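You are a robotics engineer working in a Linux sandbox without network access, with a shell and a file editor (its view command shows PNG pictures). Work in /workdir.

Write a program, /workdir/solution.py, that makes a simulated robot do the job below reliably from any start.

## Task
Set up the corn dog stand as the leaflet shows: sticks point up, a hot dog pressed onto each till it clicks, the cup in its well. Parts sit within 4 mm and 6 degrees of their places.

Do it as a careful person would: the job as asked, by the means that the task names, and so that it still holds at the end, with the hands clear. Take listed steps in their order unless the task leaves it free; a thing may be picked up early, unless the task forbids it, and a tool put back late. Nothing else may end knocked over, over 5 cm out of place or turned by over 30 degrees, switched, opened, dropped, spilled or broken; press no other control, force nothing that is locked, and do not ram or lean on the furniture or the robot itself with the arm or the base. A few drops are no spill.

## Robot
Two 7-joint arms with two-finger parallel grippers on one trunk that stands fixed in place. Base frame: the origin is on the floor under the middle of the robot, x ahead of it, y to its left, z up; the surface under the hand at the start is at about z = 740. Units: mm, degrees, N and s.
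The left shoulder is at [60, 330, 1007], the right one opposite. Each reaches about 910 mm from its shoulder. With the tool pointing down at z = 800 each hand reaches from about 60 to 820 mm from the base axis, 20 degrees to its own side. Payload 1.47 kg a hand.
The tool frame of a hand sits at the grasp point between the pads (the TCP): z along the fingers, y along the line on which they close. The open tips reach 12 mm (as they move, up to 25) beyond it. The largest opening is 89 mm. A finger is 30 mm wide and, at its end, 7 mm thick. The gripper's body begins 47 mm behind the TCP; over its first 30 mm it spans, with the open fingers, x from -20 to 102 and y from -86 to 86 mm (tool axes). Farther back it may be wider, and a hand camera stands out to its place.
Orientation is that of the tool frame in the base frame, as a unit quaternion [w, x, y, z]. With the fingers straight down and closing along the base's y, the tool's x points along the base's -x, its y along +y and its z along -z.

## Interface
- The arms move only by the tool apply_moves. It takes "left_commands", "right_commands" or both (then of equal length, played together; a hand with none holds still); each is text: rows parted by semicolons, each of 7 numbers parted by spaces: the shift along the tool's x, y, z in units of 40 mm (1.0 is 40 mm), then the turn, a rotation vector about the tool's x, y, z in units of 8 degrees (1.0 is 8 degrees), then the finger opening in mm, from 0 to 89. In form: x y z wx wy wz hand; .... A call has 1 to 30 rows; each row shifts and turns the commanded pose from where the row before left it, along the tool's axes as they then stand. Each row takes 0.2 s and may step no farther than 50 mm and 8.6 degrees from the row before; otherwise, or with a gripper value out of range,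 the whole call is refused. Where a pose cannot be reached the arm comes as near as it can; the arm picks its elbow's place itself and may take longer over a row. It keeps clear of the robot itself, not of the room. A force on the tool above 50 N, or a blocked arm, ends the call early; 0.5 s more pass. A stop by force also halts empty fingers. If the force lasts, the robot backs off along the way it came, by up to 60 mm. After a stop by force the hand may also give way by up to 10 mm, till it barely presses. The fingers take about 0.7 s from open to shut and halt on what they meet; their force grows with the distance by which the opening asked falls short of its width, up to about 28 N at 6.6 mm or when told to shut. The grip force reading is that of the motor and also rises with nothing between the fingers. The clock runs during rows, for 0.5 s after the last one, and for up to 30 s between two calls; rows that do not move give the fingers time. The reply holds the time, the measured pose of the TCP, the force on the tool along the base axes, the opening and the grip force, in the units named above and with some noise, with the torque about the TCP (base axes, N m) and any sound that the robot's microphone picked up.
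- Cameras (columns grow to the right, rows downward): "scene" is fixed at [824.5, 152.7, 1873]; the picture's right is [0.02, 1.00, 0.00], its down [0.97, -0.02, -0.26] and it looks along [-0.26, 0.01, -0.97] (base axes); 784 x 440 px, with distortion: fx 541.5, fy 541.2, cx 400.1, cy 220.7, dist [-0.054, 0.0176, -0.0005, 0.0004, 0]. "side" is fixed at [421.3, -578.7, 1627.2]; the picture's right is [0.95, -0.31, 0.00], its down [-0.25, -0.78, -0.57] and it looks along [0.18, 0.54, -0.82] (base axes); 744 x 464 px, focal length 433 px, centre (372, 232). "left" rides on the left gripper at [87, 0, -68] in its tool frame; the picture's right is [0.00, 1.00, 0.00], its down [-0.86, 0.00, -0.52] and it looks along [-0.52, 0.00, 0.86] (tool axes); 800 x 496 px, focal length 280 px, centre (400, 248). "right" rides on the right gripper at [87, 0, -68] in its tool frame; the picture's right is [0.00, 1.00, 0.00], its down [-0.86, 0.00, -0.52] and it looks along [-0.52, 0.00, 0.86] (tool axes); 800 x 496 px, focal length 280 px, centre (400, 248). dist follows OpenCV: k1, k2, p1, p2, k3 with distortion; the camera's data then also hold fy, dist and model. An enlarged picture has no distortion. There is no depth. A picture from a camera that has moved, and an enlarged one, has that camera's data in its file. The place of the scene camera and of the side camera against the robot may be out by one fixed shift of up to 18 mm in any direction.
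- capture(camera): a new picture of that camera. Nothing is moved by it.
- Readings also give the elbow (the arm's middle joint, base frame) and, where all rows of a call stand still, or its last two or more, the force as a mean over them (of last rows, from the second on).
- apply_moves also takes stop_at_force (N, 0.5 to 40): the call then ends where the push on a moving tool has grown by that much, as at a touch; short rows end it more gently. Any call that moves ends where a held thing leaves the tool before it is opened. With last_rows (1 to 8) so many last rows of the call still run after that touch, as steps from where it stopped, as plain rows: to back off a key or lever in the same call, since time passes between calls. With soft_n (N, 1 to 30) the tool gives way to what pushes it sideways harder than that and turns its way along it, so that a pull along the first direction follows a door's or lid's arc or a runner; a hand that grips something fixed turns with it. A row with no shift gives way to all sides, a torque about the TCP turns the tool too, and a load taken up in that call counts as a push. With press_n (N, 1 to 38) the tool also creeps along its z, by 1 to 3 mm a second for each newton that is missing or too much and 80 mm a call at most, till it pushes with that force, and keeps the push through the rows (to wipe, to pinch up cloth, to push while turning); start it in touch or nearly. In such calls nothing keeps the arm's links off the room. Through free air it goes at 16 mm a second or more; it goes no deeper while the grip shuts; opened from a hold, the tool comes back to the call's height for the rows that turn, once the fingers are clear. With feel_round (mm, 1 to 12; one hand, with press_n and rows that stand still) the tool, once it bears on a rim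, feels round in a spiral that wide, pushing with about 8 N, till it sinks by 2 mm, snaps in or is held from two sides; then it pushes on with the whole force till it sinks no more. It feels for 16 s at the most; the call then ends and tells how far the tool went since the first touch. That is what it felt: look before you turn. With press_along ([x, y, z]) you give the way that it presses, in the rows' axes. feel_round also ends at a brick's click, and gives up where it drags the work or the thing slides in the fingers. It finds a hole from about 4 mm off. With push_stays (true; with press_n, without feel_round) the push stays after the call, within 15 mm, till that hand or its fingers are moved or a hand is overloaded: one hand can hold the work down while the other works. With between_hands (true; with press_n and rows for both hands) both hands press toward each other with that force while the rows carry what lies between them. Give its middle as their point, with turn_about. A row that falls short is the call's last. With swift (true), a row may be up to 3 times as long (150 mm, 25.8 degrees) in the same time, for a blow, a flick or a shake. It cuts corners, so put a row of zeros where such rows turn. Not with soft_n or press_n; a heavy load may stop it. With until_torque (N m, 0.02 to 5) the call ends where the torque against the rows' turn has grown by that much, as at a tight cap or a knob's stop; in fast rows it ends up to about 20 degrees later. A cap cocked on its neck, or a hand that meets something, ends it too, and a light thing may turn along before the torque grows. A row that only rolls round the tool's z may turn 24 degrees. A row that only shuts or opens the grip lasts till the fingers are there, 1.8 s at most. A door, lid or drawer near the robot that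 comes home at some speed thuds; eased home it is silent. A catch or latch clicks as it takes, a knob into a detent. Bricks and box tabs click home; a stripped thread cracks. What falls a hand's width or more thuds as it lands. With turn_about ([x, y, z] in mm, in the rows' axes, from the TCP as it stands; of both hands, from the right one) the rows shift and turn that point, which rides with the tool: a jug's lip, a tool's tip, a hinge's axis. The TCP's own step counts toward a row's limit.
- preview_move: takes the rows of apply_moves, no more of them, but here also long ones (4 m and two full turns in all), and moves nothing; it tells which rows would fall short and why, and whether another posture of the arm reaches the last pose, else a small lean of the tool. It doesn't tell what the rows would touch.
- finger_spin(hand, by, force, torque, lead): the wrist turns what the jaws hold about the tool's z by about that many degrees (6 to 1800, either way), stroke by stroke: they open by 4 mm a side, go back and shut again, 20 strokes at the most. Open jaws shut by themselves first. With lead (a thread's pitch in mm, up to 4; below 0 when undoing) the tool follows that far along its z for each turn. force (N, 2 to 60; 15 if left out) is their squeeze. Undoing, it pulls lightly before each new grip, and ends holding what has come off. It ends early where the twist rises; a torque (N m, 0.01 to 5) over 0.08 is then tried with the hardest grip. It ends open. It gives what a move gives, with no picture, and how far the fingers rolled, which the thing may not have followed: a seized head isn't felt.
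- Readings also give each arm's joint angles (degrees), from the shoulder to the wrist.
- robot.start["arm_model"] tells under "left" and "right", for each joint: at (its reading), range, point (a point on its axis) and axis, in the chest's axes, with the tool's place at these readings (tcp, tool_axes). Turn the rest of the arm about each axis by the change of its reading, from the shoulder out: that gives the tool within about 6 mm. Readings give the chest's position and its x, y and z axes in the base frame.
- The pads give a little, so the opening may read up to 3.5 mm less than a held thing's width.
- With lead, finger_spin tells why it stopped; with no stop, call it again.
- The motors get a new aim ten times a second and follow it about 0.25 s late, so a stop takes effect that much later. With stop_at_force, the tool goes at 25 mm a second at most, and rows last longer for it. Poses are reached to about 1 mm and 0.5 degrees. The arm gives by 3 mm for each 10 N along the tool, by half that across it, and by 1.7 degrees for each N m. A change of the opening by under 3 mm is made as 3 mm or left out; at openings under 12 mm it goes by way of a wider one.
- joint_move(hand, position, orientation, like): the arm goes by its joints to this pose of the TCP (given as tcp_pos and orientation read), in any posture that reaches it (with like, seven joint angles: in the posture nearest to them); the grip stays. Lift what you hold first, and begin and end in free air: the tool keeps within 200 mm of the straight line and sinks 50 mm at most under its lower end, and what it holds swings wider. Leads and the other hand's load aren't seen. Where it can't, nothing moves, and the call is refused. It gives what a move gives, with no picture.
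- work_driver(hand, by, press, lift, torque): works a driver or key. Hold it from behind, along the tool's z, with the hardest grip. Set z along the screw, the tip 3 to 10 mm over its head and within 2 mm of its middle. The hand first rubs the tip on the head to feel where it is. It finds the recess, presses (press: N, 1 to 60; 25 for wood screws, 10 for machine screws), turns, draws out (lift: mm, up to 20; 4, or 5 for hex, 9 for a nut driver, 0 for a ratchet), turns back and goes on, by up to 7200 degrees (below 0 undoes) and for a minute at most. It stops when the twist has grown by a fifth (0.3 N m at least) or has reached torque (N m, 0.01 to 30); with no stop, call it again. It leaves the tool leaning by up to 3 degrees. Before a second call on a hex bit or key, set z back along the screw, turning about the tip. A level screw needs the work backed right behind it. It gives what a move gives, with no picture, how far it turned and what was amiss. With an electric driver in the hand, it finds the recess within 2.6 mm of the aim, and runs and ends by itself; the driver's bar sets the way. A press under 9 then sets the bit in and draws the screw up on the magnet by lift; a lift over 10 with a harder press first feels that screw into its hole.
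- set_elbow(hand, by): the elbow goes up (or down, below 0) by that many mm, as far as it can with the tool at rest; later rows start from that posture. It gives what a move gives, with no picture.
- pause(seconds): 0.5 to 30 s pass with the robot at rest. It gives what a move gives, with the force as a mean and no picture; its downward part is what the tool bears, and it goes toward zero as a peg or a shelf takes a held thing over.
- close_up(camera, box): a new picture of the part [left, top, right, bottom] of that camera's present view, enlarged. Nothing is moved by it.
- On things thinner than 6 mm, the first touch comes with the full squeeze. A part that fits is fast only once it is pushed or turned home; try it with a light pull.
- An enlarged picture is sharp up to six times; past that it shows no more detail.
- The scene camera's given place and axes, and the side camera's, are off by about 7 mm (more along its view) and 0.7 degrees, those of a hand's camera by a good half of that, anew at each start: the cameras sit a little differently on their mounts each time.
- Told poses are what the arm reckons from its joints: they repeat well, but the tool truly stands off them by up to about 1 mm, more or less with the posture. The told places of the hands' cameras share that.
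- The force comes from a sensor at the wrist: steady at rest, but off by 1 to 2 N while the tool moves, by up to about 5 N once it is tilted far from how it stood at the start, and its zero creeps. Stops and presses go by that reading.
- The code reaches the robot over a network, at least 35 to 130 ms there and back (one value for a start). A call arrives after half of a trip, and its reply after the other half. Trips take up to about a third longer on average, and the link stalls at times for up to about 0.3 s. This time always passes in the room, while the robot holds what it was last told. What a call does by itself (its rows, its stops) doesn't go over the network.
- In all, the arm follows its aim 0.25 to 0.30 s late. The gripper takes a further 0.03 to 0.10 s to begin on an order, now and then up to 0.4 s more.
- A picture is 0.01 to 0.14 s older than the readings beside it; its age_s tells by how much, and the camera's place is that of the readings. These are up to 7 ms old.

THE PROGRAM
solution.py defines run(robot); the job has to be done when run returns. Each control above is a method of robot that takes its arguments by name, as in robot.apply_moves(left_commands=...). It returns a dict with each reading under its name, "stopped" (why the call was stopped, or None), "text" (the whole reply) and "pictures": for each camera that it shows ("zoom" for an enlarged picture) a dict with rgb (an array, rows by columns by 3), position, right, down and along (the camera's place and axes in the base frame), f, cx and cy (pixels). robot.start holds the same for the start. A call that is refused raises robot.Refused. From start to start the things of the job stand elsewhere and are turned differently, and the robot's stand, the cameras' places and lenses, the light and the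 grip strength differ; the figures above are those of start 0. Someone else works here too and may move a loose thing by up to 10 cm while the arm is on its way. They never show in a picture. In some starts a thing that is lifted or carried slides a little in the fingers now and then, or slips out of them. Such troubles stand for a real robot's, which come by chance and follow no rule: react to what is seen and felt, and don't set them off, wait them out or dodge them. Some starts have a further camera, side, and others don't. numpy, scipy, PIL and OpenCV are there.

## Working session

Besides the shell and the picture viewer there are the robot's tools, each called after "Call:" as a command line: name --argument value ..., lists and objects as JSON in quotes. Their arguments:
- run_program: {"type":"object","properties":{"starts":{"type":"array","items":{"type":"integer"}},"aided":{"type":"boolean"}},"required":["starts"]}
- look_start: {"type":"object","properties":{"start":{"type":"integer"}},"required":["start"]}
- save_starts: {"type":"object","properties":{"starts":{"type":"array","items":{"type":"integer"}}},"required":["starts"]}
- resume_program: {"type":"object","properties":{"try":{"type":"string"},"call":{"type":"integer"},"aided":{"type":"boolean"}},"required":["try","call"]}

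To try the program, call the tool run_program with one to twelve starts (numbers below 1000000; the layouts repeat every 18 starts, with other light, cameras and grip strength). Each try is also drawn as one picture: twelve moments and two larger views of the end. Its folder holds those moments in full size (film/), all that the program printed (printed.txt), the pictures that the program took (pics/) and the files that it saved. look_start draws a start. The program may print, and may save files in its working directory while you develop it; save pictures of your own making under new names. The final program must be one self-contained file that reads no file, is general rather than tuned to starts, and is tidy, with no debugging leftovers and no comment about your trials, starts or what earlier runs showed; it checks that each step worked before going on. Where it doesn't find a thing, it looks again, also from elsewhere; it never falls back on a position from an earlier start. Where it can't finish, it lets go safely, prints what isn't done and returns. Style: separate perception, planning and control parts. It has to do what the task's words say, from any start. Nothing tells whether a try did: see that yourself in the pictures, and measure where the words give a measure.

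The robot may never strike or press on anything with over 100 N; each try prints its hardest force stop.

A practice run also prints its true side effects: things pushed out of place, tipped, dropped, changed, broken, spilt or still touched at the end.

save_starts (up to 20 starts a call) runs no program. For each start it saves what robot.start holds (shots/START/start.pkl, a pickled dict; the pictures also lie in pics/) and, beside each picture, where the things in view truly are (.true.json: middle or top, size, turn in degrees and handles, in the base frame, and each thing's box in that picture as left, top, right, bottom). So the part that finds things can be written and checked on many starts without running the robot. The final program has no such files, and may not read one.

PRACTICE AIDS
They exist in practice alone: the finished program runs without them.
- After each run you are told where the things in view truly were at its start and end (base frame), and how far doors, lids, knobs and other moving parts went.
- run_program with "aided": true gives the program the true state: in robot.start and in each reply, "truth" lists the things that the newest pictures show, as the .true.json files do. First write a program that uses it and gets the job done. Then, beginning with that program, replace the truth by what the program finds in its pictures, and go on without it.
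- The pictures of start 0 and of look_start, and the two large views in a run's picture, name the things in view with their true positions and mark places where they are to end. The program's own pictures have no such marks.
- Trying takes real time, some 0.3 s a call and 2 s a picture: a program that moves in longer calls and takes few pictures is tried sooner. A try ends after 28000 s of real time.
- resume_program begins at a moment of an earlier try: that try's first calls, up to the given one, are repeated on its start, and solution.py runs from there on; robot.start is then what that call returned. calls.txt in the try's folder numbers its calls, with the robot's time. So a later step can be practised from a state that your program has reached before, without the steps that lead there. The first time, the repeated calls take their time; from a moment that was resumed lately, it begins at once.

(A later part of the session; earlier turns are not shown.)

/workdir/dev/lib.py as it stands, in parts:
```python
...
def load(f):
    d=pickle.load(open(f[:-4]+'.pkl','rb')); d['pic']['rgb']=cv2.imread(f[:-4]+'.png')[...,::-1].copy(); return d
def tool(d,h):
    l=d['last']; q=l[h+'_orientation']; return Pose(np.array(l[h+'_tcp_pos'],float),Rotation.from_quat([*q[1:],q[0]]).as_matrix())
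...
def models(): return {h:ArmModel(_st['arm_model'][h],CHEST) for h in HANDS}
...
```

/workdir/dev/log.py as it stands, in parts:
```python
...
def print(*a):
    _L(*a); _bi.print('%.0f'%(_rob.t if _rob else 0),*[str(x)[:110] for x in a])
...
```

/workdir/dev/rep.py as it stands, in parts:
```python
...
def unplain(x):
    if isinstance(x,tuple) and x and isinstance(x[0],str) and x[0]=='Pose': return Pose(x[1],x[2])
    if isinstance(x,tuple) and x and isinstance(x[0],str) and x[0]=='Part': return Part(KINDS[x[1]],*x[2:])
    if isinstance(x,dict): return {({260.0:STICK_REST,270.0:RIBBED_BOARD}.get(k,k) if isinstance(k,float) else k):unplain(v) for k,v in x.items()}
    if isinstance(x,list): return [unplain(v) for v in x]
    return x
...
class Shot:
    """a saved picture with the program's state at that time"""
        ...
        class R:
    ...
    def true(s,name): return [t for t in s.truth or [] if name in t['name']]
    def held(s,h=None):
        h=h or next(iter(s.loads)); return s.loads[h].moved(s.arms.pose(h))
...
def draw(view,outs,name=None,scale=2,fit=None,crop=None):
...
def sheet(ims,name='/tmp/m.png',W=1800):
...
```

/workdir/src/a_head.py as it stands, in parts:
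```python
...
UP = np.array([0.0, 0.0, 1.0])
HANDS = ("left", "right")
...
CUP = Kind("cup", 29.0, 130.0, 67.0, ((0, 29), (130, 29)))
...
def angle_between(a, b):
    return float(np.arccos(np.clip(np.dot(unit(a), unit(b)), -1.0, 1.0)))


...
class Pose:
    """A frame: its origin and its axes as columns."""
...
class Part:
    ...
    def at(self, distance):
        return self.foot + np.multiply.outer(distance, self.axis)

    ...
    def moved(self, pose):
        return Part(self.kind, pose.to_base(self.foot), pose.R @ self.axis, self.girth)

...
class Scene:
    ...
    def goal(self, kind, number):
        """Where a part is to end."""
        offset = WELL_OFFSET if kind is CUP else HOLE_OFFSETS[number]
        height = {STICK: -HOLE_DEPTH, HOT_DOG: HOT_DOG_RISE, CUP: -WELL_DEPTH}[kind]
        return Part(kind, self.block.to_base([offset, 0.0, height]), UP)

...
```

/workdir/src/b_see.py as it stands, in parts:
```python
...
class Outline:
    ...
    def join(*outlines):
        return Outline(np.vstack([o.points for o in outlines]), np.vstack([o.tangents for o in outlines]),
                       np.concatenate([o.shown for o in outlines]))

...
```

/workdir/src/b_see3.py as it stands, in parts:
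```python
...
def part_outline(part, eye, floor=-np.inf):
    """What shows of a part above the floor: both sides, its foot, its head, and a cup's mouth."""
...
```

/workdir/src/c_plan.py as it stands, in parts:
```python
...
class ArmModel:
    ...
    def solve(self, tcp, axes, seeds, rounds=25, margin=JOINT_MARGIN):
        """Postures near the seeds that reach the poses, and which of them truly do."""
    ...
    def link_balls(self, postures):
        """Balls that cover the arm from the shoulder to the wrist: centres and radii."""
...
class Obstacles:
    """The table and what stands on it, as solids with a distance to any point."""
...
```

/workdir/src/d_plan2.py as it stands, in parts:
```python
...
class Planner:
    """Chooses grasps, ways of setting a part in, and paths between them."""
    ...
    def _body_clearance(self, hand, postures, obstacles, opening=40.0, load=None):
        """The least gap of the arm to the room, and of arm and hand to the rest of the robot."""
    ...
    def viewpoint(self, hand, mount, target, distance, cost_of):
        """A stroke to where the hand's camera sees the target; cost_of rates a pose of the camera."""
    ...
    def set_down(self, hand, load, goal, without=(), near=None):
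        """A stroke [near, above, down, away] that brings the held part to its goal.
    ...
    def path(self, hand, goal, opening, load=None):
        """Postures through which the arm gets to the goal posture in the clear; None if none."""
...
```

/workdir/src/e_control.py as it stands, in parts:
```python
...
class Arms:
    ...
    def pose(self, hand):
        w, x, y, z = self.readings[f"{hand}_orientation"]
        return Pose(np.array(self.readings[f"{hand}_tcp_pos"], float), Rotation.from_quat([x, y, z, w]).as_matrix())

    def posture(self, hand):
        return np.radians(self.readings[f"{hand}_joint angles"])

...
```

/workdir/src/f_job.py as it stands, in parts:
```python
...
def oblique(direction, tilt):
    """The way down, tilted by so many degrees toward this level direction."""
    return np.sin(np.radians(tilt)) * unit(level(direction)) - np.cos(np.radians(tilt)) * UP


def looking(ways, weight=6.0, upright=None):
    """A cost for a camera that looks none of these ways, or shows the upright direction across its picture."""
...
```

```bash
cd /workdir && grep -n "CHOOSE cup" runs/016_start44/log.txt; sed -n '/CHOOSE cup/,$p' runs/016_start44/log.txt | grep -v "find_" | cut -c1-150 | head -90
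```

```text
453:== CHOOSE cup right [371.7 -85.3 804.9] direct True cost 0.0 lean 60 foot [55.  -0.  97.3] (0.4s)
== CHOOSE cup right [371.7 -85.3 804.9] direct True cost 0.0 lean 60 foot [55.  -0.  97.3] (0.4s)
  288  482.0 fingers<take           r [447.9 -17.9 935.1] F [0.8 0.6 0.1] w 88.8 0.1  
  289  483.9 J take<fetch           r [370.3 -85.1 911.6] F [0.4 0.1 0.3] w 88.8 0.0  
  290        PIC 069_take right
        . measure_cup cup mid [372.7 -85.5 804.5] ax [ 0.  0. 57.] g1.00 err [ 0.7 -1.5 -0.5] tilt 0 61/74 11/11 7/11 54/60 v[ 0.9 -0.5 -0.4 -0.   0. 
  291  484.9 take<fetch             r [372.2 -84.3 911.8] F [0.4 0.2 0.3] w 88.8 0.0  
  292  487.9 take<fetch             r [372.2 -85.4 851.2] F [0.6 0.  0.4] w 88.8 0.0  
  293  489.9 fingers<take           r [371.9 -85.1 851.4] F [ 0.4 -0.   0.5] w 57.7 28.1  
  294        PIC 070_take right
        . check_in_hand cup mid [372.9 -85.7 805.9] ax [ 0.  0. 57.] g1.00 err [ 0.9 -1.7  0.9] tilt 0 | False 47/50 9/11 1/1 0/0 v[ 0.2  0.1  1.4 -0.
  295  492.2 take<fetch             r [371.3 -85.  911.3] F [ 0.3  0.1 -1.1] w 57.0 27.4  
  296  494.6 J bring_near<set_in    r [ 438.5  -29.9 1122.9] F [ 0.8  1.  -1.4] w 57.0 27.8  
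  297  495.9 J bring_near<set_in    r [ 464.     0.2 1177.6] F [ 1.   1.2 -1.4] w 57.0 27.3  
  298  498.0 J bring_near<set_in    r [ 451.6   15.3 1164.5] F [ 0.9  1.6 -1.8] w 57.0 27.7  
  299  499.3 J bring_near<set_in    r [ 428.5  -23.  1097. ] F [ 0.8  1.2 -1.9] w 57.0 27.9  
  300  501.5 J bring_near<set_in    r [ 405.7 -131.4 1026.3] F [ 0.1  0.7 -1.5] w 57.0 27.6  
  301  502.8 J bring_near<set_in    r [513.5 -72.1 918. ] F [ 1.5 -2.1 17.6] w 57.7 27.9  
  302        PIC 071_bring_near right
        . measure_block [518.1  66.3 775.7] -92.9 | 0.91  
        . check_in_hand cup mid [514.2 -70.7 876.6] ax [-0. -0. 57.] g1.02 err [ 7.2 -0.7 37.6] tilt 7 | False 7/48 0/11 8/11 0/0 v[-0.  -0.1  4.1  0.
  303  507.7 J measure_load<set_in  l [ 293.9  348.2 1199.5] F [ 0.5 -0.3 -0.6] w 20.0 0.0  
  REFUSED it found no way there; nothing moved
  304  510.4 J measure_load<set_in  l [ 414.9  149.7 1106.1] F [-0.2 -0.4 -0.3] w 20.0 0.0  
  REFUSED it found no way there; nothing moved
  305  511.8 J measure_load<set_in  l [ 393.3    7.8 1018.8] F [-0.8  0.2 -0.3] w 20.0 0.1  
  REFUSED it found no way there; nothing moved
  306  513.0 J measure_load<set_in  l [353.7 -59.2 965.9] F [0.  0.1 0.3] w 20.0 0.2  
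  REFUSED it found no way there; nothing moved
Setback: the left arm can't go that way (it found no way there; nothing moved).
  307  515.6 J put_aside<empty_hands r [595.  -70.1 967.2] F [ 0.   0.8 -1.5] w 57.7 27.6  
  REFUSED it found no way there; nothing moved
  REFUSED it found no way there; nothing moved
  308  516.6 J put_aside<empty_hands r [611.7 -67.2 950.1] F [ 0.6  0.4 -1.7] w 57.7 27.9  
  REFUSED it found no way there; nothing moved
  309  517.6 J put_aside<empty_hands r [619.6 -65.5 941.1] F [ 0.2  0.6 -1.2] w 57.7 28.1  
  REFUSED it found no way there; nothing moved
Setback: the right arm can't go that way (it found no way there; nothing moved).
  REFUSED it found no way there; nothing moved
  REFUSED it found no way there; nothing moved
  REFUSED it found no way there; nothing moved
  REFUSED it found no way there; nothing moved
Setback: the right arm can't go that way (it found no way there; nothing moved).
  310  521.2 J put_aside<empty_hands r [623.3 -78.9 963.8] F [ 0.1  0.5 -1.4] w 57.7 27.9  
  REFUSED it found no way there; nothing moved
  311  522.2 J put_aside<empty_hands r [641.8 -68.7 930.7] F [ 0.5  0.4 -1.2] w 57.7 27.8  
  REFUSED it found no way there; nothing moved
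  REFUSED it found no way there; nothing moved
  REFUSED it found no way there; nothing moved
Setback: the right arm can't go that way (it found no way there; nothing moved).
  REFUSED it found no way there; nothing moved
  REFUSED it found no way there; nothing moved
  REFUSED it found no way there; nothing moved
  REFUSED it found no way there; nothing moved
Setback: the right arm can't go that way (it found no way there; nothing moved).
  REFUSED it found no way there; nothing moved
  REFUSED it found no way there; nothing moved
  312  526.1 J put_aside<empty_hands r [680.2 -76.  966.1] F [ 0.8  0.6 -1.3] w 57.7 27.9  
  313  527.2 J put_aside<empty_hands r [ 720.  -100.1 1009.1] F [ 0.5  0.7 -1.4] w 57.7 27.4  
  314  528.6 J put_aside<empty_hands r [ 785.1 -200.7 1103.6] F [ 0.9  1.1 -1.3] w 57.7 28.4  
  REFUSED it found no way there; nothing moved
  315  530.1 J put_aside<empty_hands r [ 800.6 -356.  1179. ] F [ 1.5  1.2 -1. ] w 57.7 27.8  
  316  531.5 J put_aside<empty_hands r [ 752.5 -521.4 1216.4] F [ 1.1  0.7 -0.7] w 57.0 27.0  
  317  534.4 J put_aside<empty_hands r [ 526.5 -710.2 1158.9] F [ 0.4  0.2 -1. ] w 57.0 27.1  
  318  536.2 J put_aside<empty_hands r [ 341.1 -620.2 1072.3] F [ 0.   0.3 -1.1] w 57.0 27.3  
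Setback: the right arm finds no clear way.
Not finished: a step failed again and again. Not set in: 0 stick(s), 0 hot dog(s), 1 cup(s); not pressed home: 0 hot dog(s).
  319  538.8 J put_aside<empty_hands r [ 600.4 -413.7  979.7] F [ 0.2  0.2 -1.5] w 57.0 27.2  
  320  540.1 J put_aside<empty_hands r [659.7 -60.8 893.9] F [ 0.3  0.9 -2.1] w 57.0 27.0  
  321  540.9 put_aside<empty_hands  r [659.7 -61.3 894.9] F [ 0.3  0.9 -1.4] w 57.0 27.2  
  322  542.2 put_aside<empty_hands  r [660.2 -60.7 887. ] F [ 0.1  0.9 -0.2] w 57.0 27.7 STOP 2  
  323  543.4 fingers<let_go         r [660.2 -60.8 887. ] F [ 0.2  0.9 -0.1] w 67.3 0.0  
  324  545.1 let_go<put_aside       r [659.9 -61.1 941.6] F [ 0.2  0.7 -0.1] w 67.3 0.1  
  325  548.2 J park<withdraw        l [ 466.2  349.6 1115.6] F [ 0.5 -0.4 -0.5] w 20.0 0.0  
  326  552.5 J park<withdraw        l [ 340.9  620.4 1072.2] F [ 0.5 -0.2  0.1] w 20.0 0.1  
  327  554.2 J park<withdraw        r [ 341.3 -620.5 1072.1] F [-0.2  0.5 -0.3] w 67.3 0.0  
```

```bash
cd /workdir && grep -n -B8 -A42 "Setback: the right arm was stopped" runs/016_start38/log.txt | grep -v "find_\|foot_ev" | cut -c1-170
```

```text
266-  151  260.1 take<fetch             r [ 368.3 -371.9  775. ] F [0.6 0.1 0.2] w 30.4 0.0  
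267-  152  261.3 fingers<take           r [ 368.3 -371.9  775.1] F [ 0.1 -0.1  0.6] w 20.9 23.5  
268-  153        PIC 044_take right
269-        . check_in_hand hot dog mid [ 368.9 -350.1  760.6] ax [ -2. -57.  -0.] g0.95 err [-0.1 -0.1  0.6] tilt 90 | True 50/57 10/11 11/11 0/0 v[-0.3 -0.   0.  -0.1  
270-  154  263.4 take<fetch             r [ 367.1 -372.8  835.2] F [ 0.3 -0.2 -1. ] w 20.9 23.0  
271-  REFUSED it found no way there; nothing moved
272-  155  265.9 J bring_near<set_in    r [ 483.  -289.2  892.5] F [ 0.1 -0.2 -0.9] w 20.9 23.1  
273-  156  267.8 J bring_near<set_in    r [ 545.1 -144.7  990.7] F [ 0.4 -0.6  0. ] w 0.0 17.2 ODDSTOP stopped (right hand): the held thing left the tool; the commanded p
274:Setback: the right arm was stopped on its way (stopped (right hand): the held thing left the tool; the commanded pose is now the measured one).
275-  157  269.1 fingers<let_go         r [ 545.  -144.3  990.9] F [ 0.5 -0.5 -0.4] w 29.9 0.1  
276-  158  270.8 let_go<empty_hands     r [ 530.1 -171.8 1035.6] F [ 0.6  0.  -0.1] w 29.9 0.0  
277-  159  273.8 J park<overviews       r [ 683.9 -529.8 1235. ] F [ 0.7 -0.1 -0.3] w 29.9 0.0  
278-  160  276.6 J park<overviews       r [ 340.5 -620.5 1070.9] F [ 0.5 -0.3 -0.6] w 29.9 0.1  
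279-  161        PIC 045_overviews scene
284-  162  279.9 J rods_on_tray<examine_rods r [ 490.4 -278.1  871.8] F [ 1.3  0.3 -0.5] w 29.9 0.0  
285-  163  281.5 fingers<rods_on_tray   r [ 489.5 -278.9  872.5] F [ 0.3 -0.3 -0.3] w 88.7 0.0  
286-  164        PIC 046_rods_on_tray right
288-        . measure_tray [ 475.  -352.1  740. ] -1.2  
289-        . measure_lying hot dog mid [ 497.2 -351.   760. ] ax [ 1. 57.  0.] g1.00 err [0.2 2.  0. ] tilt 90 72/74 11/11 8/11 0/0 v[-0.3  1.1 -1.3  0.6  0.   0.3] 
291-  165  285.7 J with_foot_first<rods_on_tray r [ 531.4 -449.2  871.3] F [ 0.4 -0.3 -0.3] w 88.7 0.1  
292-  166        PIC 047_with_foot_first right
294-  167  290.6 J with_foot_first<rods_on_tray r [ 514.9 -270.4  888.1] F [ 0.6  0.4 -0.7] w 88.7 0.1  
295-  168        PIC 048_with_foot_first right
297-        . measure_lying hot dog mid [ 497.1 -352.9  759.8] ax [ -1. -57.  -0.] g1.00 err [ 0.1  0.1 -0.2] tilt 90 67/74 11/11 11/11 0/0 v[-0.2 -0.   2.  -0.  -0.  -0.
298-        . measure_lying hot dog mid [ 454.2 -350.1  760. ] ax [ 1. 57.  0.] g1.00 err [0.2 1.9 0. ] tilt 90 73/74 11/11 8/11 0/0 v[-0.3  1.6 -0.4  0.6  0.   0.4] 
302-        . measure_lying hot dog mid [ 454.1 -352.   759.9] ax [ -1. -57.  -0.] g1.00 err [ 0.1  0.  -0.1] tilt 90 74/74 11/11 11/11 0/0 v[-0.1  0.   1.9  0.   0.  -0.
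303-        . measure_lying hot dog mid [ 540.3 -352.1  760. ] ax [ 1. 57.  0.] g1.00 err [ 0.3  1.9 -0. ] tilt 90 73/74 11/11 8/11 0/0 v[-0.3  0.7 -2.4  0.7  0.   0.1] 
307-        . measure_lying hot dog mid [ 540.3 -354.   759.8] ax [ -1. -57.  -0.] g1.00 err [ 0.3 -0.  -0.2] tilt 90 69/74 11/11 11/11 0/0 v[-0.2 -0.   2.   0.  -0.   0.
308-        . measure_lying hot dog mid [ 410.9 -349.3  760.2] ax [ 1. 57.  0.] g0.98 err [-0.1  1.7  0.2] tilt 90 73/74 11/11 8/11 0/0 v[-0.1  1.8  2.4  0.5  0.  -1.9] 
312-        . measure_lying hot dog mid [ 410.9 -351.1  760.2] ax [ -1. -57.  -0.] g0.98 err [-0.1 -0.1  0.2] tilt 90 74/74 11/11 11/11 0/0 v[ 0.1 -0.   1.8  0.   0.  -0.
313-        . measure_lying hot dog mid [ 583.3 -353.4  760. ] ax [ 1. 57.  0.] g1.01 err [ 0.3  2.6 -0. ] tilt 90 73/74 11/11 8/11 0/0 v[-0.3 -1.9  0.2  0.7  0.   0.6] 
```

```bash
cd /workdir && cat > /tmp/a.py <<'E'
exec(open('/workdir/dev/rep.py').read())
ims=[]
for n in (70,71):
    s=Shot('016_start44',n); print(s.true('cup'),s.tool.p,s.arms.readings['right_joint angles'])
    ims.append(draw(s.view,[part_outline(s.held(),s.view.pose.p)],scale=1))
sheet(ims)
s=Shot('016_start44',70); Q={h:s.arms.posture(h) for h in HANDS}; pl=Planner(s.scene,s.arms.models,Q.get)
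s.scene.loose=[]
M=s.arms.models['right']
Q['right']=M.solve((s.tool.p+60*UP)[None],s.tool.R[None],Q['right'])[0][0]
st=pl.set_down('right',s.loads['right'],s.scene.goal(CUP,0))
for q in [Q['right']]+pl.path('right',st.posture,57.,s.loads['right']): print(np.degrees(q),M.pose(q).p,M.pose(q).R@s.loads['right'].axis*57)
E
python /tmp/a.py; ls runs/016_start44/film; sed -n 296,303p runs/016_start44/calls.txt
```

```text
[{'name': 'dipping cup', 'centre': [372.0, -84.0, 805.0], 'size': [58.0, 58.0, 130.0], 'yaw': -100.0, 'tilt': 0, 'foot_top_z': [740.0, 870.0]}] [371.9 -85.1 851.4] [20.9, -4.7, 28.8, 146.0, -43.6, 41.2, -66.0]
[{'name': 'dipping cup', 'centre': [507.0, -70.0, 839.0], 'size': [58.0, 58.0, 130.0], 'yaw': -8.0, 'tilt': 7, 'foot_top_z': [770.0, 909.0]}] [513.5 -72.1 918. ] [21.5, 23.5, -8.1, 98.7, -140.7, -45.4, -77.9]
[ 21.9 -14.   28.5 144.1 -31.6  47.3 -78.6] [371.9 -85.1 911.4] [ 0.1  0.1 57. ]
[  55.9  -30.9  -16.6  141.6  -44.3   19.9 -122.2] [ 438.8  -29.4 1126. ] [-15.9 -18.2  51.6]
[  48.   -24.1  -15.4  134.7  -71.     1.2 -108.7] [ 463.8   -0.1 1181.4] [-27.2 -23.1  44.5]
[ 40.1 -17.2 -14.2 127.8 -97.7 -17.5 -95.3] [ 451.4   15.6 1167.4] [-25.3 -25.7  44.1]
[  32.2  -10.4  -12.9  120.9 -124.5  -36.2  -81.9] [ 429.   -22.1 1098.4] [-15.  -19.   51.6]
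[  24.3   -3.6  -11.7  114.  -151.2  -54.9  -68.5] [ 406.8 -131.3 1027.2] [ 0. -0. 57.]
[  22.7   24.    -9.5  100.  -139.5  -44.5  -79.1] [510.9 -71.7 907.2] [ 0. -0. 57.]
00_0s.png
01_19s.png
02_48s.png
03_85s.png
04_102s.png
05_129s.png
06_163s.png
07_207s.png
08_260s.png
09_363s.png
10_454s.png
11_554s.png
296 494.6 s joint_move
297 495.9 s joint_move
298 498.0 s joint_move
299 499.3 s joint_move
300 501.5 s joint_move
301 502.8 s joint_move
302 502.9 s capture
303 507.7 s joint_move
```

View /tmp/m.png

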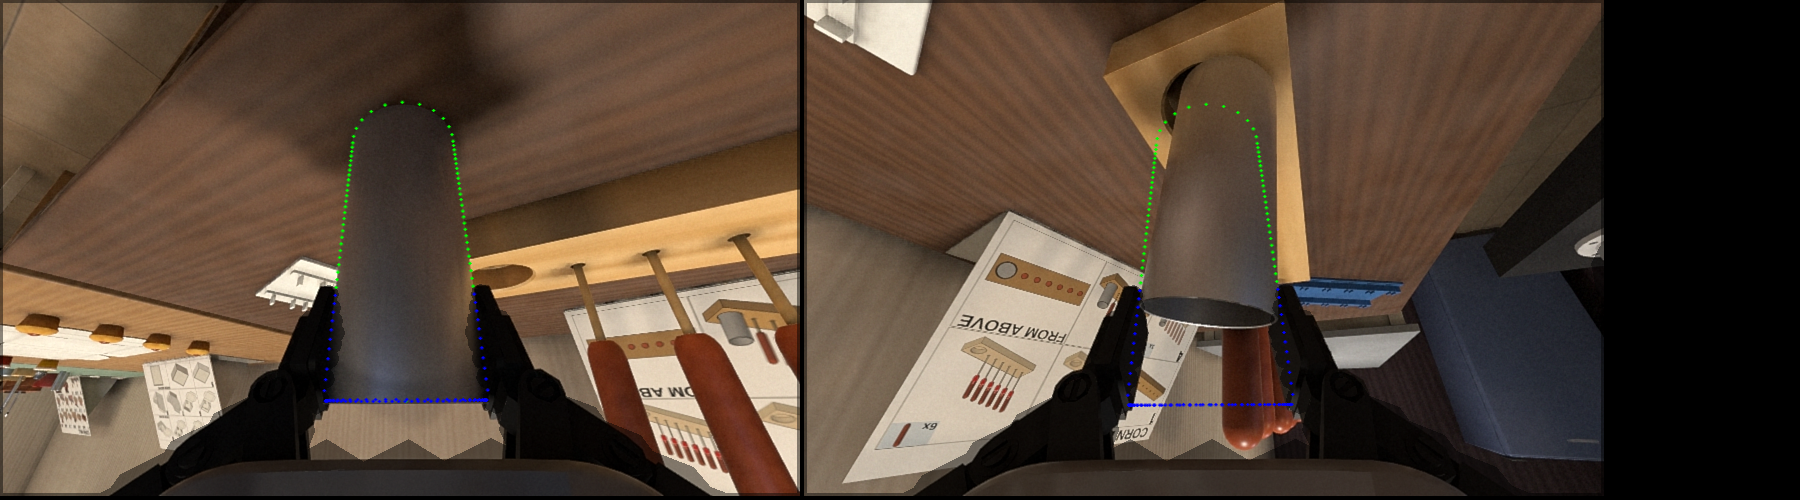

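```bash
cd /workdir && cat > /tmp/a.py <<'E'
exec(open('/workdir/dev/rep.py').read())
for r in sorted(glob.glob('runs/01[2-6]_start*')):
    o=[];n=0
    fs=sorted(glob.glob(r+'/[0-9][0-9][0-9]_*.pkl'))
    for a,f in zip(fs,fs[1:]):
        if not ('_take' in a and 'bring_near' in f): continue
        d=pickle.load(open(f,'rb'))
        if not d['truth'] or not d['loads']: continue
        (h,L),=unplain(d['loads']).items(); q=d['last'][h+'_orientation']; T=Pose(np.array(d['last'][h+'_tcp_pos']),Rotation.from_quat([*q[1:],q[0]]).as_matrix()); P=L.moved(T)
        c=[t for t in d['truth'] if P.kind.name in t['name']]
        if not c: continue
        t=min(c,key=lambda t:np.linalg.norm(t['centre']-P.middle)); e=t['centre']-P.middle; n+=1
        dt=t['tilt']-np.degrees(angle_between(P.axis,UP))
        if np.linalg.norm(e)>3.5 or abs(dt)>2.5: o.append('#%d %s d%.0f/%.0f t%.0f'%(n,P.kind.name,e@P.axis,np.linalg.norm(np.cross(e,P.axis)),dt))
    print(r[5:],n,'; '.join(o))
E
python /tmp/a.py; grep -c "held thing left" runs/01[2-6]*/log.txt | grep -v ":0"
```

```text
012_start1 0 
013_start1 0 
013_start2 0 
014_start2 0 
015_start18 12 
015_start21 12 
015_start22 12 
015_start25 12 
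015_start26 0 
015_start27 12 
015_start29 12 
015_start31 12 
015_start32 12 
015_start33 14 #9 hot dog d-2/1 t164; #12 hot dog d-3/0 t164
015_start34 12 
015_start35 12 
016_start37 15 
016_start38 11 
016_start41 13 
016_start42 13 
016_start44 13 #13 cup d-33/7 t6
016_start45 13 #13 cup d-4/1 t-0
016_start46 13 
016_start48 14 #2 stick d2/7 t14
runs/015_start21/log.txt:1
runs/015_start22/log.txt:2
runs/015_start25/log.txt:1
runs/015_start29/log.txt:1
runs/015_start31/log.txt:1
runs/016_start38/log.txt:2
```

```bash
cd /workdir && cat > /tmp/a.py <<'E'
exec(open('/workdir/dev/rep.py').read())
s=Shot('016_start44',71); Q={h:s.arms.posture(h) for h in HANDS}; pl=Planner(s.scene,s.arms.models,Q.get)
part=s.held(); tool=s.tool
st=pl.viewpoint('left',s.cameras.mounts['left'],part.at(50.),230.,looking([oblique(way * tool.R[:, 1], 70) for way in (1, -1)]))
P=[Q['left']]+pl.path('left',st.posture,20.); M=s.arms.models['left']; ob=Obstacles(s.scene)
for q in P+[P[-2]+(P[-1]-P[-2])*f for f in (.5,.75,.875)]: print(np.degrees(q),M.pose(q).p,pl._body_clearance('left',q[None],ob))
print(M.link_balls(st.posture)[0][0].T); print(s.arms.models['right'].link_balls(Q['right'])[0][0].T); print(st.poses[0].R, tool.R)
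E
python /tmp/a.py; grep -n -B14 -A6 "Setback: the hot dog doesn't go in" runs/016_start37/log.txt | cut -c1-170; grep -n "measure_in_hand\|check_in_hand hot\|measure_standing stick" runs/016_start37/log.txt | sed -n 18,42p | cut -c1-180
```

```text
[-42.4 -14.6  -3.  115.1  -0.9  79.4 135.1] [ 340.6  620.7 1070.7] [203.8]
[  4.  -31.7  23.2 117.  -35.9 116.8 -24.4] [ 292.8  348.7 1200.2] [163.2]
[  52.2   33.9   43.4  114.5  -85.8  104.1 -133.5] [ 295.5 -118.8  911. ] [22.6]
[  45.2   33.7   39.3  116.9  -92.7   96.3 -134. ] [ 371.5 -102.6  891.9] [23.1]
[  48.7   33.8   41.4  115.7  -89.3  100.2 -133.7] [ 334.1 -112.6  901.5] [38.]
[  46.9   33.7   40.4  116.3  -91.    98.3 -133.9] [ 352.9 -108.1  896.7] [40.3]
[  46.1   33.7   39.8  116.6  -91.9   97.3 -133.9] [ 362.2 -105.4  894.3] [31.6]
[[  59.6   59.6   59.6  116.8  174.   174.2  194.1  182.   169.9  157.9  142.3  148.5]
 [ 330.1  330.1  330.1  272.5  214.8  167.5   81.9   38.    -6.   -49.9 -106.5 -150.3]
 [ 806.9  906.9 1006.9 1128.8 1250.8 1228.3 1238.5 1185.4 1132.2 1079.1 1010.8  947.9]]
[[  59.6   59.6   59.6  113.9  168.3  215.3  289.5  347.6  405.7  463.8  538.5  467. ]
 [-329.9 -329.9 -329.9 -308.5 -287.  -276.4 -255.3 -242.9 -230.5 -218.1 -202.1 -180.6]
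 [ 806.9  906.9 1006.9 1141.3 1275.7 1255.  1298.2 1261.2 1224.2 1187.2 1139.6 1121. ]]
[[-0.2  0.3  0.9]
 [ 1.  -0.1  0.2]
 [ 0.1  1.  -0.2]] [[-0.3 -0.9  0.2]
 [-0.8  0.4  0.5]
 [-0.5 -0.  -0.9]]
381-        . measure_block [720.7  37.7 775.9] -72.8 | 1.00  
382-        . check_in_hand hot dog mid [637.9  -1.2 978.5] ax [-0.  0. 57.] g0.91 err [-0.1 -0.2  0.5] tilt 0 | True 50/57 9/11 9/11 0/0 v[-0.1  0.2 -0.2 -0.1  0.  -0.7]
383-  237  392.3 J measure_load<set_in  l [ 663.   110.  1049.6] F [ 1.2 -0.3  1.1] w 88.7 0.1  
384-  238        PIC 064_measure_load left
385-  239  394.4 J park<measure_load    l [ 341.1  621.3 1071.9] F [0.6 0.2 0.5] w 88.7 0.0  
386-        . measure_block [719.9  39.  775.8] -73.2 | 0.99  
387-        . measure_in_hand hot dog mid [638.7  -1.  978.4] ax [-0.  0. 57.] g0.92 err [0.7 0.  0.4] tilt 0 100/105 19/22 20/22 0/0 v[ 0.7  0.2 -0.3 -0.1  0.1  0.3] 
388-  240  398.1 press_on<set_in        r [ 699.4   49.2 1001.8] F [ 1.5  1.3 -1.6] w 19.5 28.5  
389-  241        PIC 065_press_on right
390-        . measure_standing None 25/90 0/0 16/22 0/0 v[ 0.  -0.2 -0.   1.8  0.4  0.1] 
391-  242  399.6 press_on<set_in        r [695.5  52.5 989.6] F [ 1.6  1.4 -1.6] w 19.5 28.2  
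392-  243  401.6 press_on<set_in        r [694.9  53.4 965.4] F [ 1.6  1.5 -1.4] w 19.5 28.4  
393-  244  405.2 press_on<set_in        r [699.1  50.9 908.1] F [ 1.4  1.4 -1.6] w 19.5 28.5  
394-  245  407.5 press_on<set_in        r [ 699.3   49.5 1001.5] F [ 1.6  1.5 -1.5] w 19.5 28.4  
395:Setback: the hot dog doesn't go in.
396-  246  408.7 J put_aside<empty_hands r [ 700.1   49.4 1061.9] F [ 1.5  1.5 -1.7] w 19.5 28.3  
397-  247  410.4 J put_aside<empty_hands r [ 670.9 -158.8  902.8] F [ 0.5  1.  -0.8] w 19.5 27.7  
398-  248  412.0 J put_aside<empty_hands r [ 573.5 -267.6  838.1] F [ 0.5  1.1 -2.1] w 19.5 28.0  
399-  249  412.9 put_aside<empty_hands  r [ 573.6 -267.8  838.6] F [ 0.3  1.1 -2.3] w 19.5 27.9  
400-  250  415.6 put_aside<empty_hands  r [ 573.7 -268.5  785.5] F [ 0.4  1.2 -2.2] w 19.5 28.0  
401-  251  417.0 put_aside<empty_hands  r [ 573.3 -267.2  777.7] F [ 0.6  0.9 -2.5] w 19.5 27.9  
357:        . measure_standing stick mid [715.4  54.3 820.6] ax [ 0.  0. 57.] g1.01 err [-0.6  0.3 -0.4] tilt 0 86/89 0/0 15/22 0/0 v[ 0.1 -0.1 -0.  -0.2  0.2  0.6] 
365:        . check_in_hand hot dog mid [637.5  -1.5 978.4] ax [ 0.  0. 57.] g0.91 err [-0.5  0.5  0.4] tilt 0 | True 50/58 9/11 9/11 0/0 v[-0.1 -0.  -0.2 -0.1  0.  -0.1] 
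371:        . measure_in_hand hot dog mid [638.2  -1.3 977.9] ax [ 0.  0. 57.] g0.92 err [ 0.2  0.7 -0.1] tilt 0 90/103 22/22 20/22 0/0 v[ 0.7 -0.  -0.6 -0.   0.2  0.8] 
382:        . check_in_hand hot dog mid [637.9  -1.2 978.5] ax [-0.  0. 57.] g0.91 err [-0.1 -0.2  0.5] tilt 0 | True 50/57 9/11 9/11 0/0 v[-0.1  0.2 -0.2 -0.1  0.  -0.7] 
387:        . measure_in_hand hot dog mid [638.7  -1.  978.4] ax [-0.  0. 57.] g0.92 err [0.7 0.  0.4] tilt 0 100/105 19/22 20/22 0/0 v[ 0.7  0.2 -0.3 -0.1  0.1  0.3] 
419:        . measure_standing stick mid [742.4 -33.7 820.4] ax [ 0.  0. 57.] g1.01 err [-0.6 -0.7 -0.6] tilt 0 117/120 0/0 22/22 0/0 v[-0.1  0.2  0.2 -0.3  0.2  0.6] 
420:        . measure_standing stick mid [729.1  10.1 820.3] ax [ 0.  0. 57.] g1.00 err [-0.9  0.1 -0.7] tilt 0 116/119 0/0 22/22 0/0 v[ 0.1  0.1  0.  -0.2  0.2 -0.2] 
467:        . measure_standing stick mid [715.6  54.3 821. ] ax [ 0.  0. 57.] g1.01 err [-0.4  0.3 -0. ] tilt 0 54/58 0/0 11/11 0/0 v[ 0.  -0.1 -0.  -0.   0.2  0.6] 
519:        . check_in_hand hot dog mid [ 571.  -244.4  760. ] ax [  1. -57.   0.] g0.91 err [-1.  -0.4  0. ] tilt 90 | True 47/54 11/11 9/11 0/0 v[-0.2 -0.   0.4  0.1 -0.  -3.1] 
527:        . check_in_hand hot dog mid [637.7  -1.3 978.3] ax [ 0. -0. 57.] g0.90 err [-1.3 -0.3  0.3] tilt 0 | True 50/54 10/11 10/11 0/0 v[-0.1 -0.   0.1 -0.   0.  -0.4] 
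530:        . measure_standing stick mid [715.9  54.6 820.6] ax [ 0.  1. 57.] g1.01 err [-0.1  0.6 -0.4] tilt 0 86/89 0/0 18/22 0/0 v[ 0.   0.2 -0.  -0.4  0.5  1.1] 
547:        . check_in_hand hot dog mid [ 743.8 -241.5  759.6] ax [  1. -57.  -0.] g0.94 err [-0.2  0.5 -0.4] tilt 90 | True 48/57 9/11 4/5 0/0 v[-0.2 -0.1 -0.7 -0.   0.   0.4] 
553:        . check_in_hand hot dog mid [664.5  21.1 975.9] ax [11.  4. 56.] g0.94 err [ 0.5 -0.9 -0.1] tilt 12 | True 51/58 9/11 5/5 0/0 v[-0.2  0.1  0.2 -0.1 -0.   0.1] 
556:        . measure_standing stick mid [729.4  10.3 821. ] ax [-0.  1. 57.] g1.00 err [-0.6  0.3 -0. ] tilt 0 75/96 0/0 20/22 0/0 v[-0.1 -0.2  0.1 -0.9  0.1 -0.2] 
574:        . check_in_hand hot dog mid [ 788.6 -241.2  759.9] ax [  1. -57.  -0.] g0.94 err [-0.4 -0.2 -0.1] tilt 90 | True 52/59 11/11 8/8 0/0 v[0.  0.  0.4 0.1 0.  0. ] 
581:        . check_in_hand hot dog mid [645.6 -32.4 975.6] ax [ 8.  2. 57.] g0.95 err [-0.4  0.6 -0.4] tilt 8 | True 50/58 7/11 9/11 0/0 v[-0.2 -0.1  0.1  0.2 -0.   0.6] 
584:        . measure_standing stick mid [743.1 -33.2 820.6] ax [ 1.  0. 57.] g1.01 err [ 0.1 -0.2 -0.4] tilt 0 82/86 0/0 18/22 0/0 v[ 0.   0.1  0.1 -0.2  0.8  1.3] 
```

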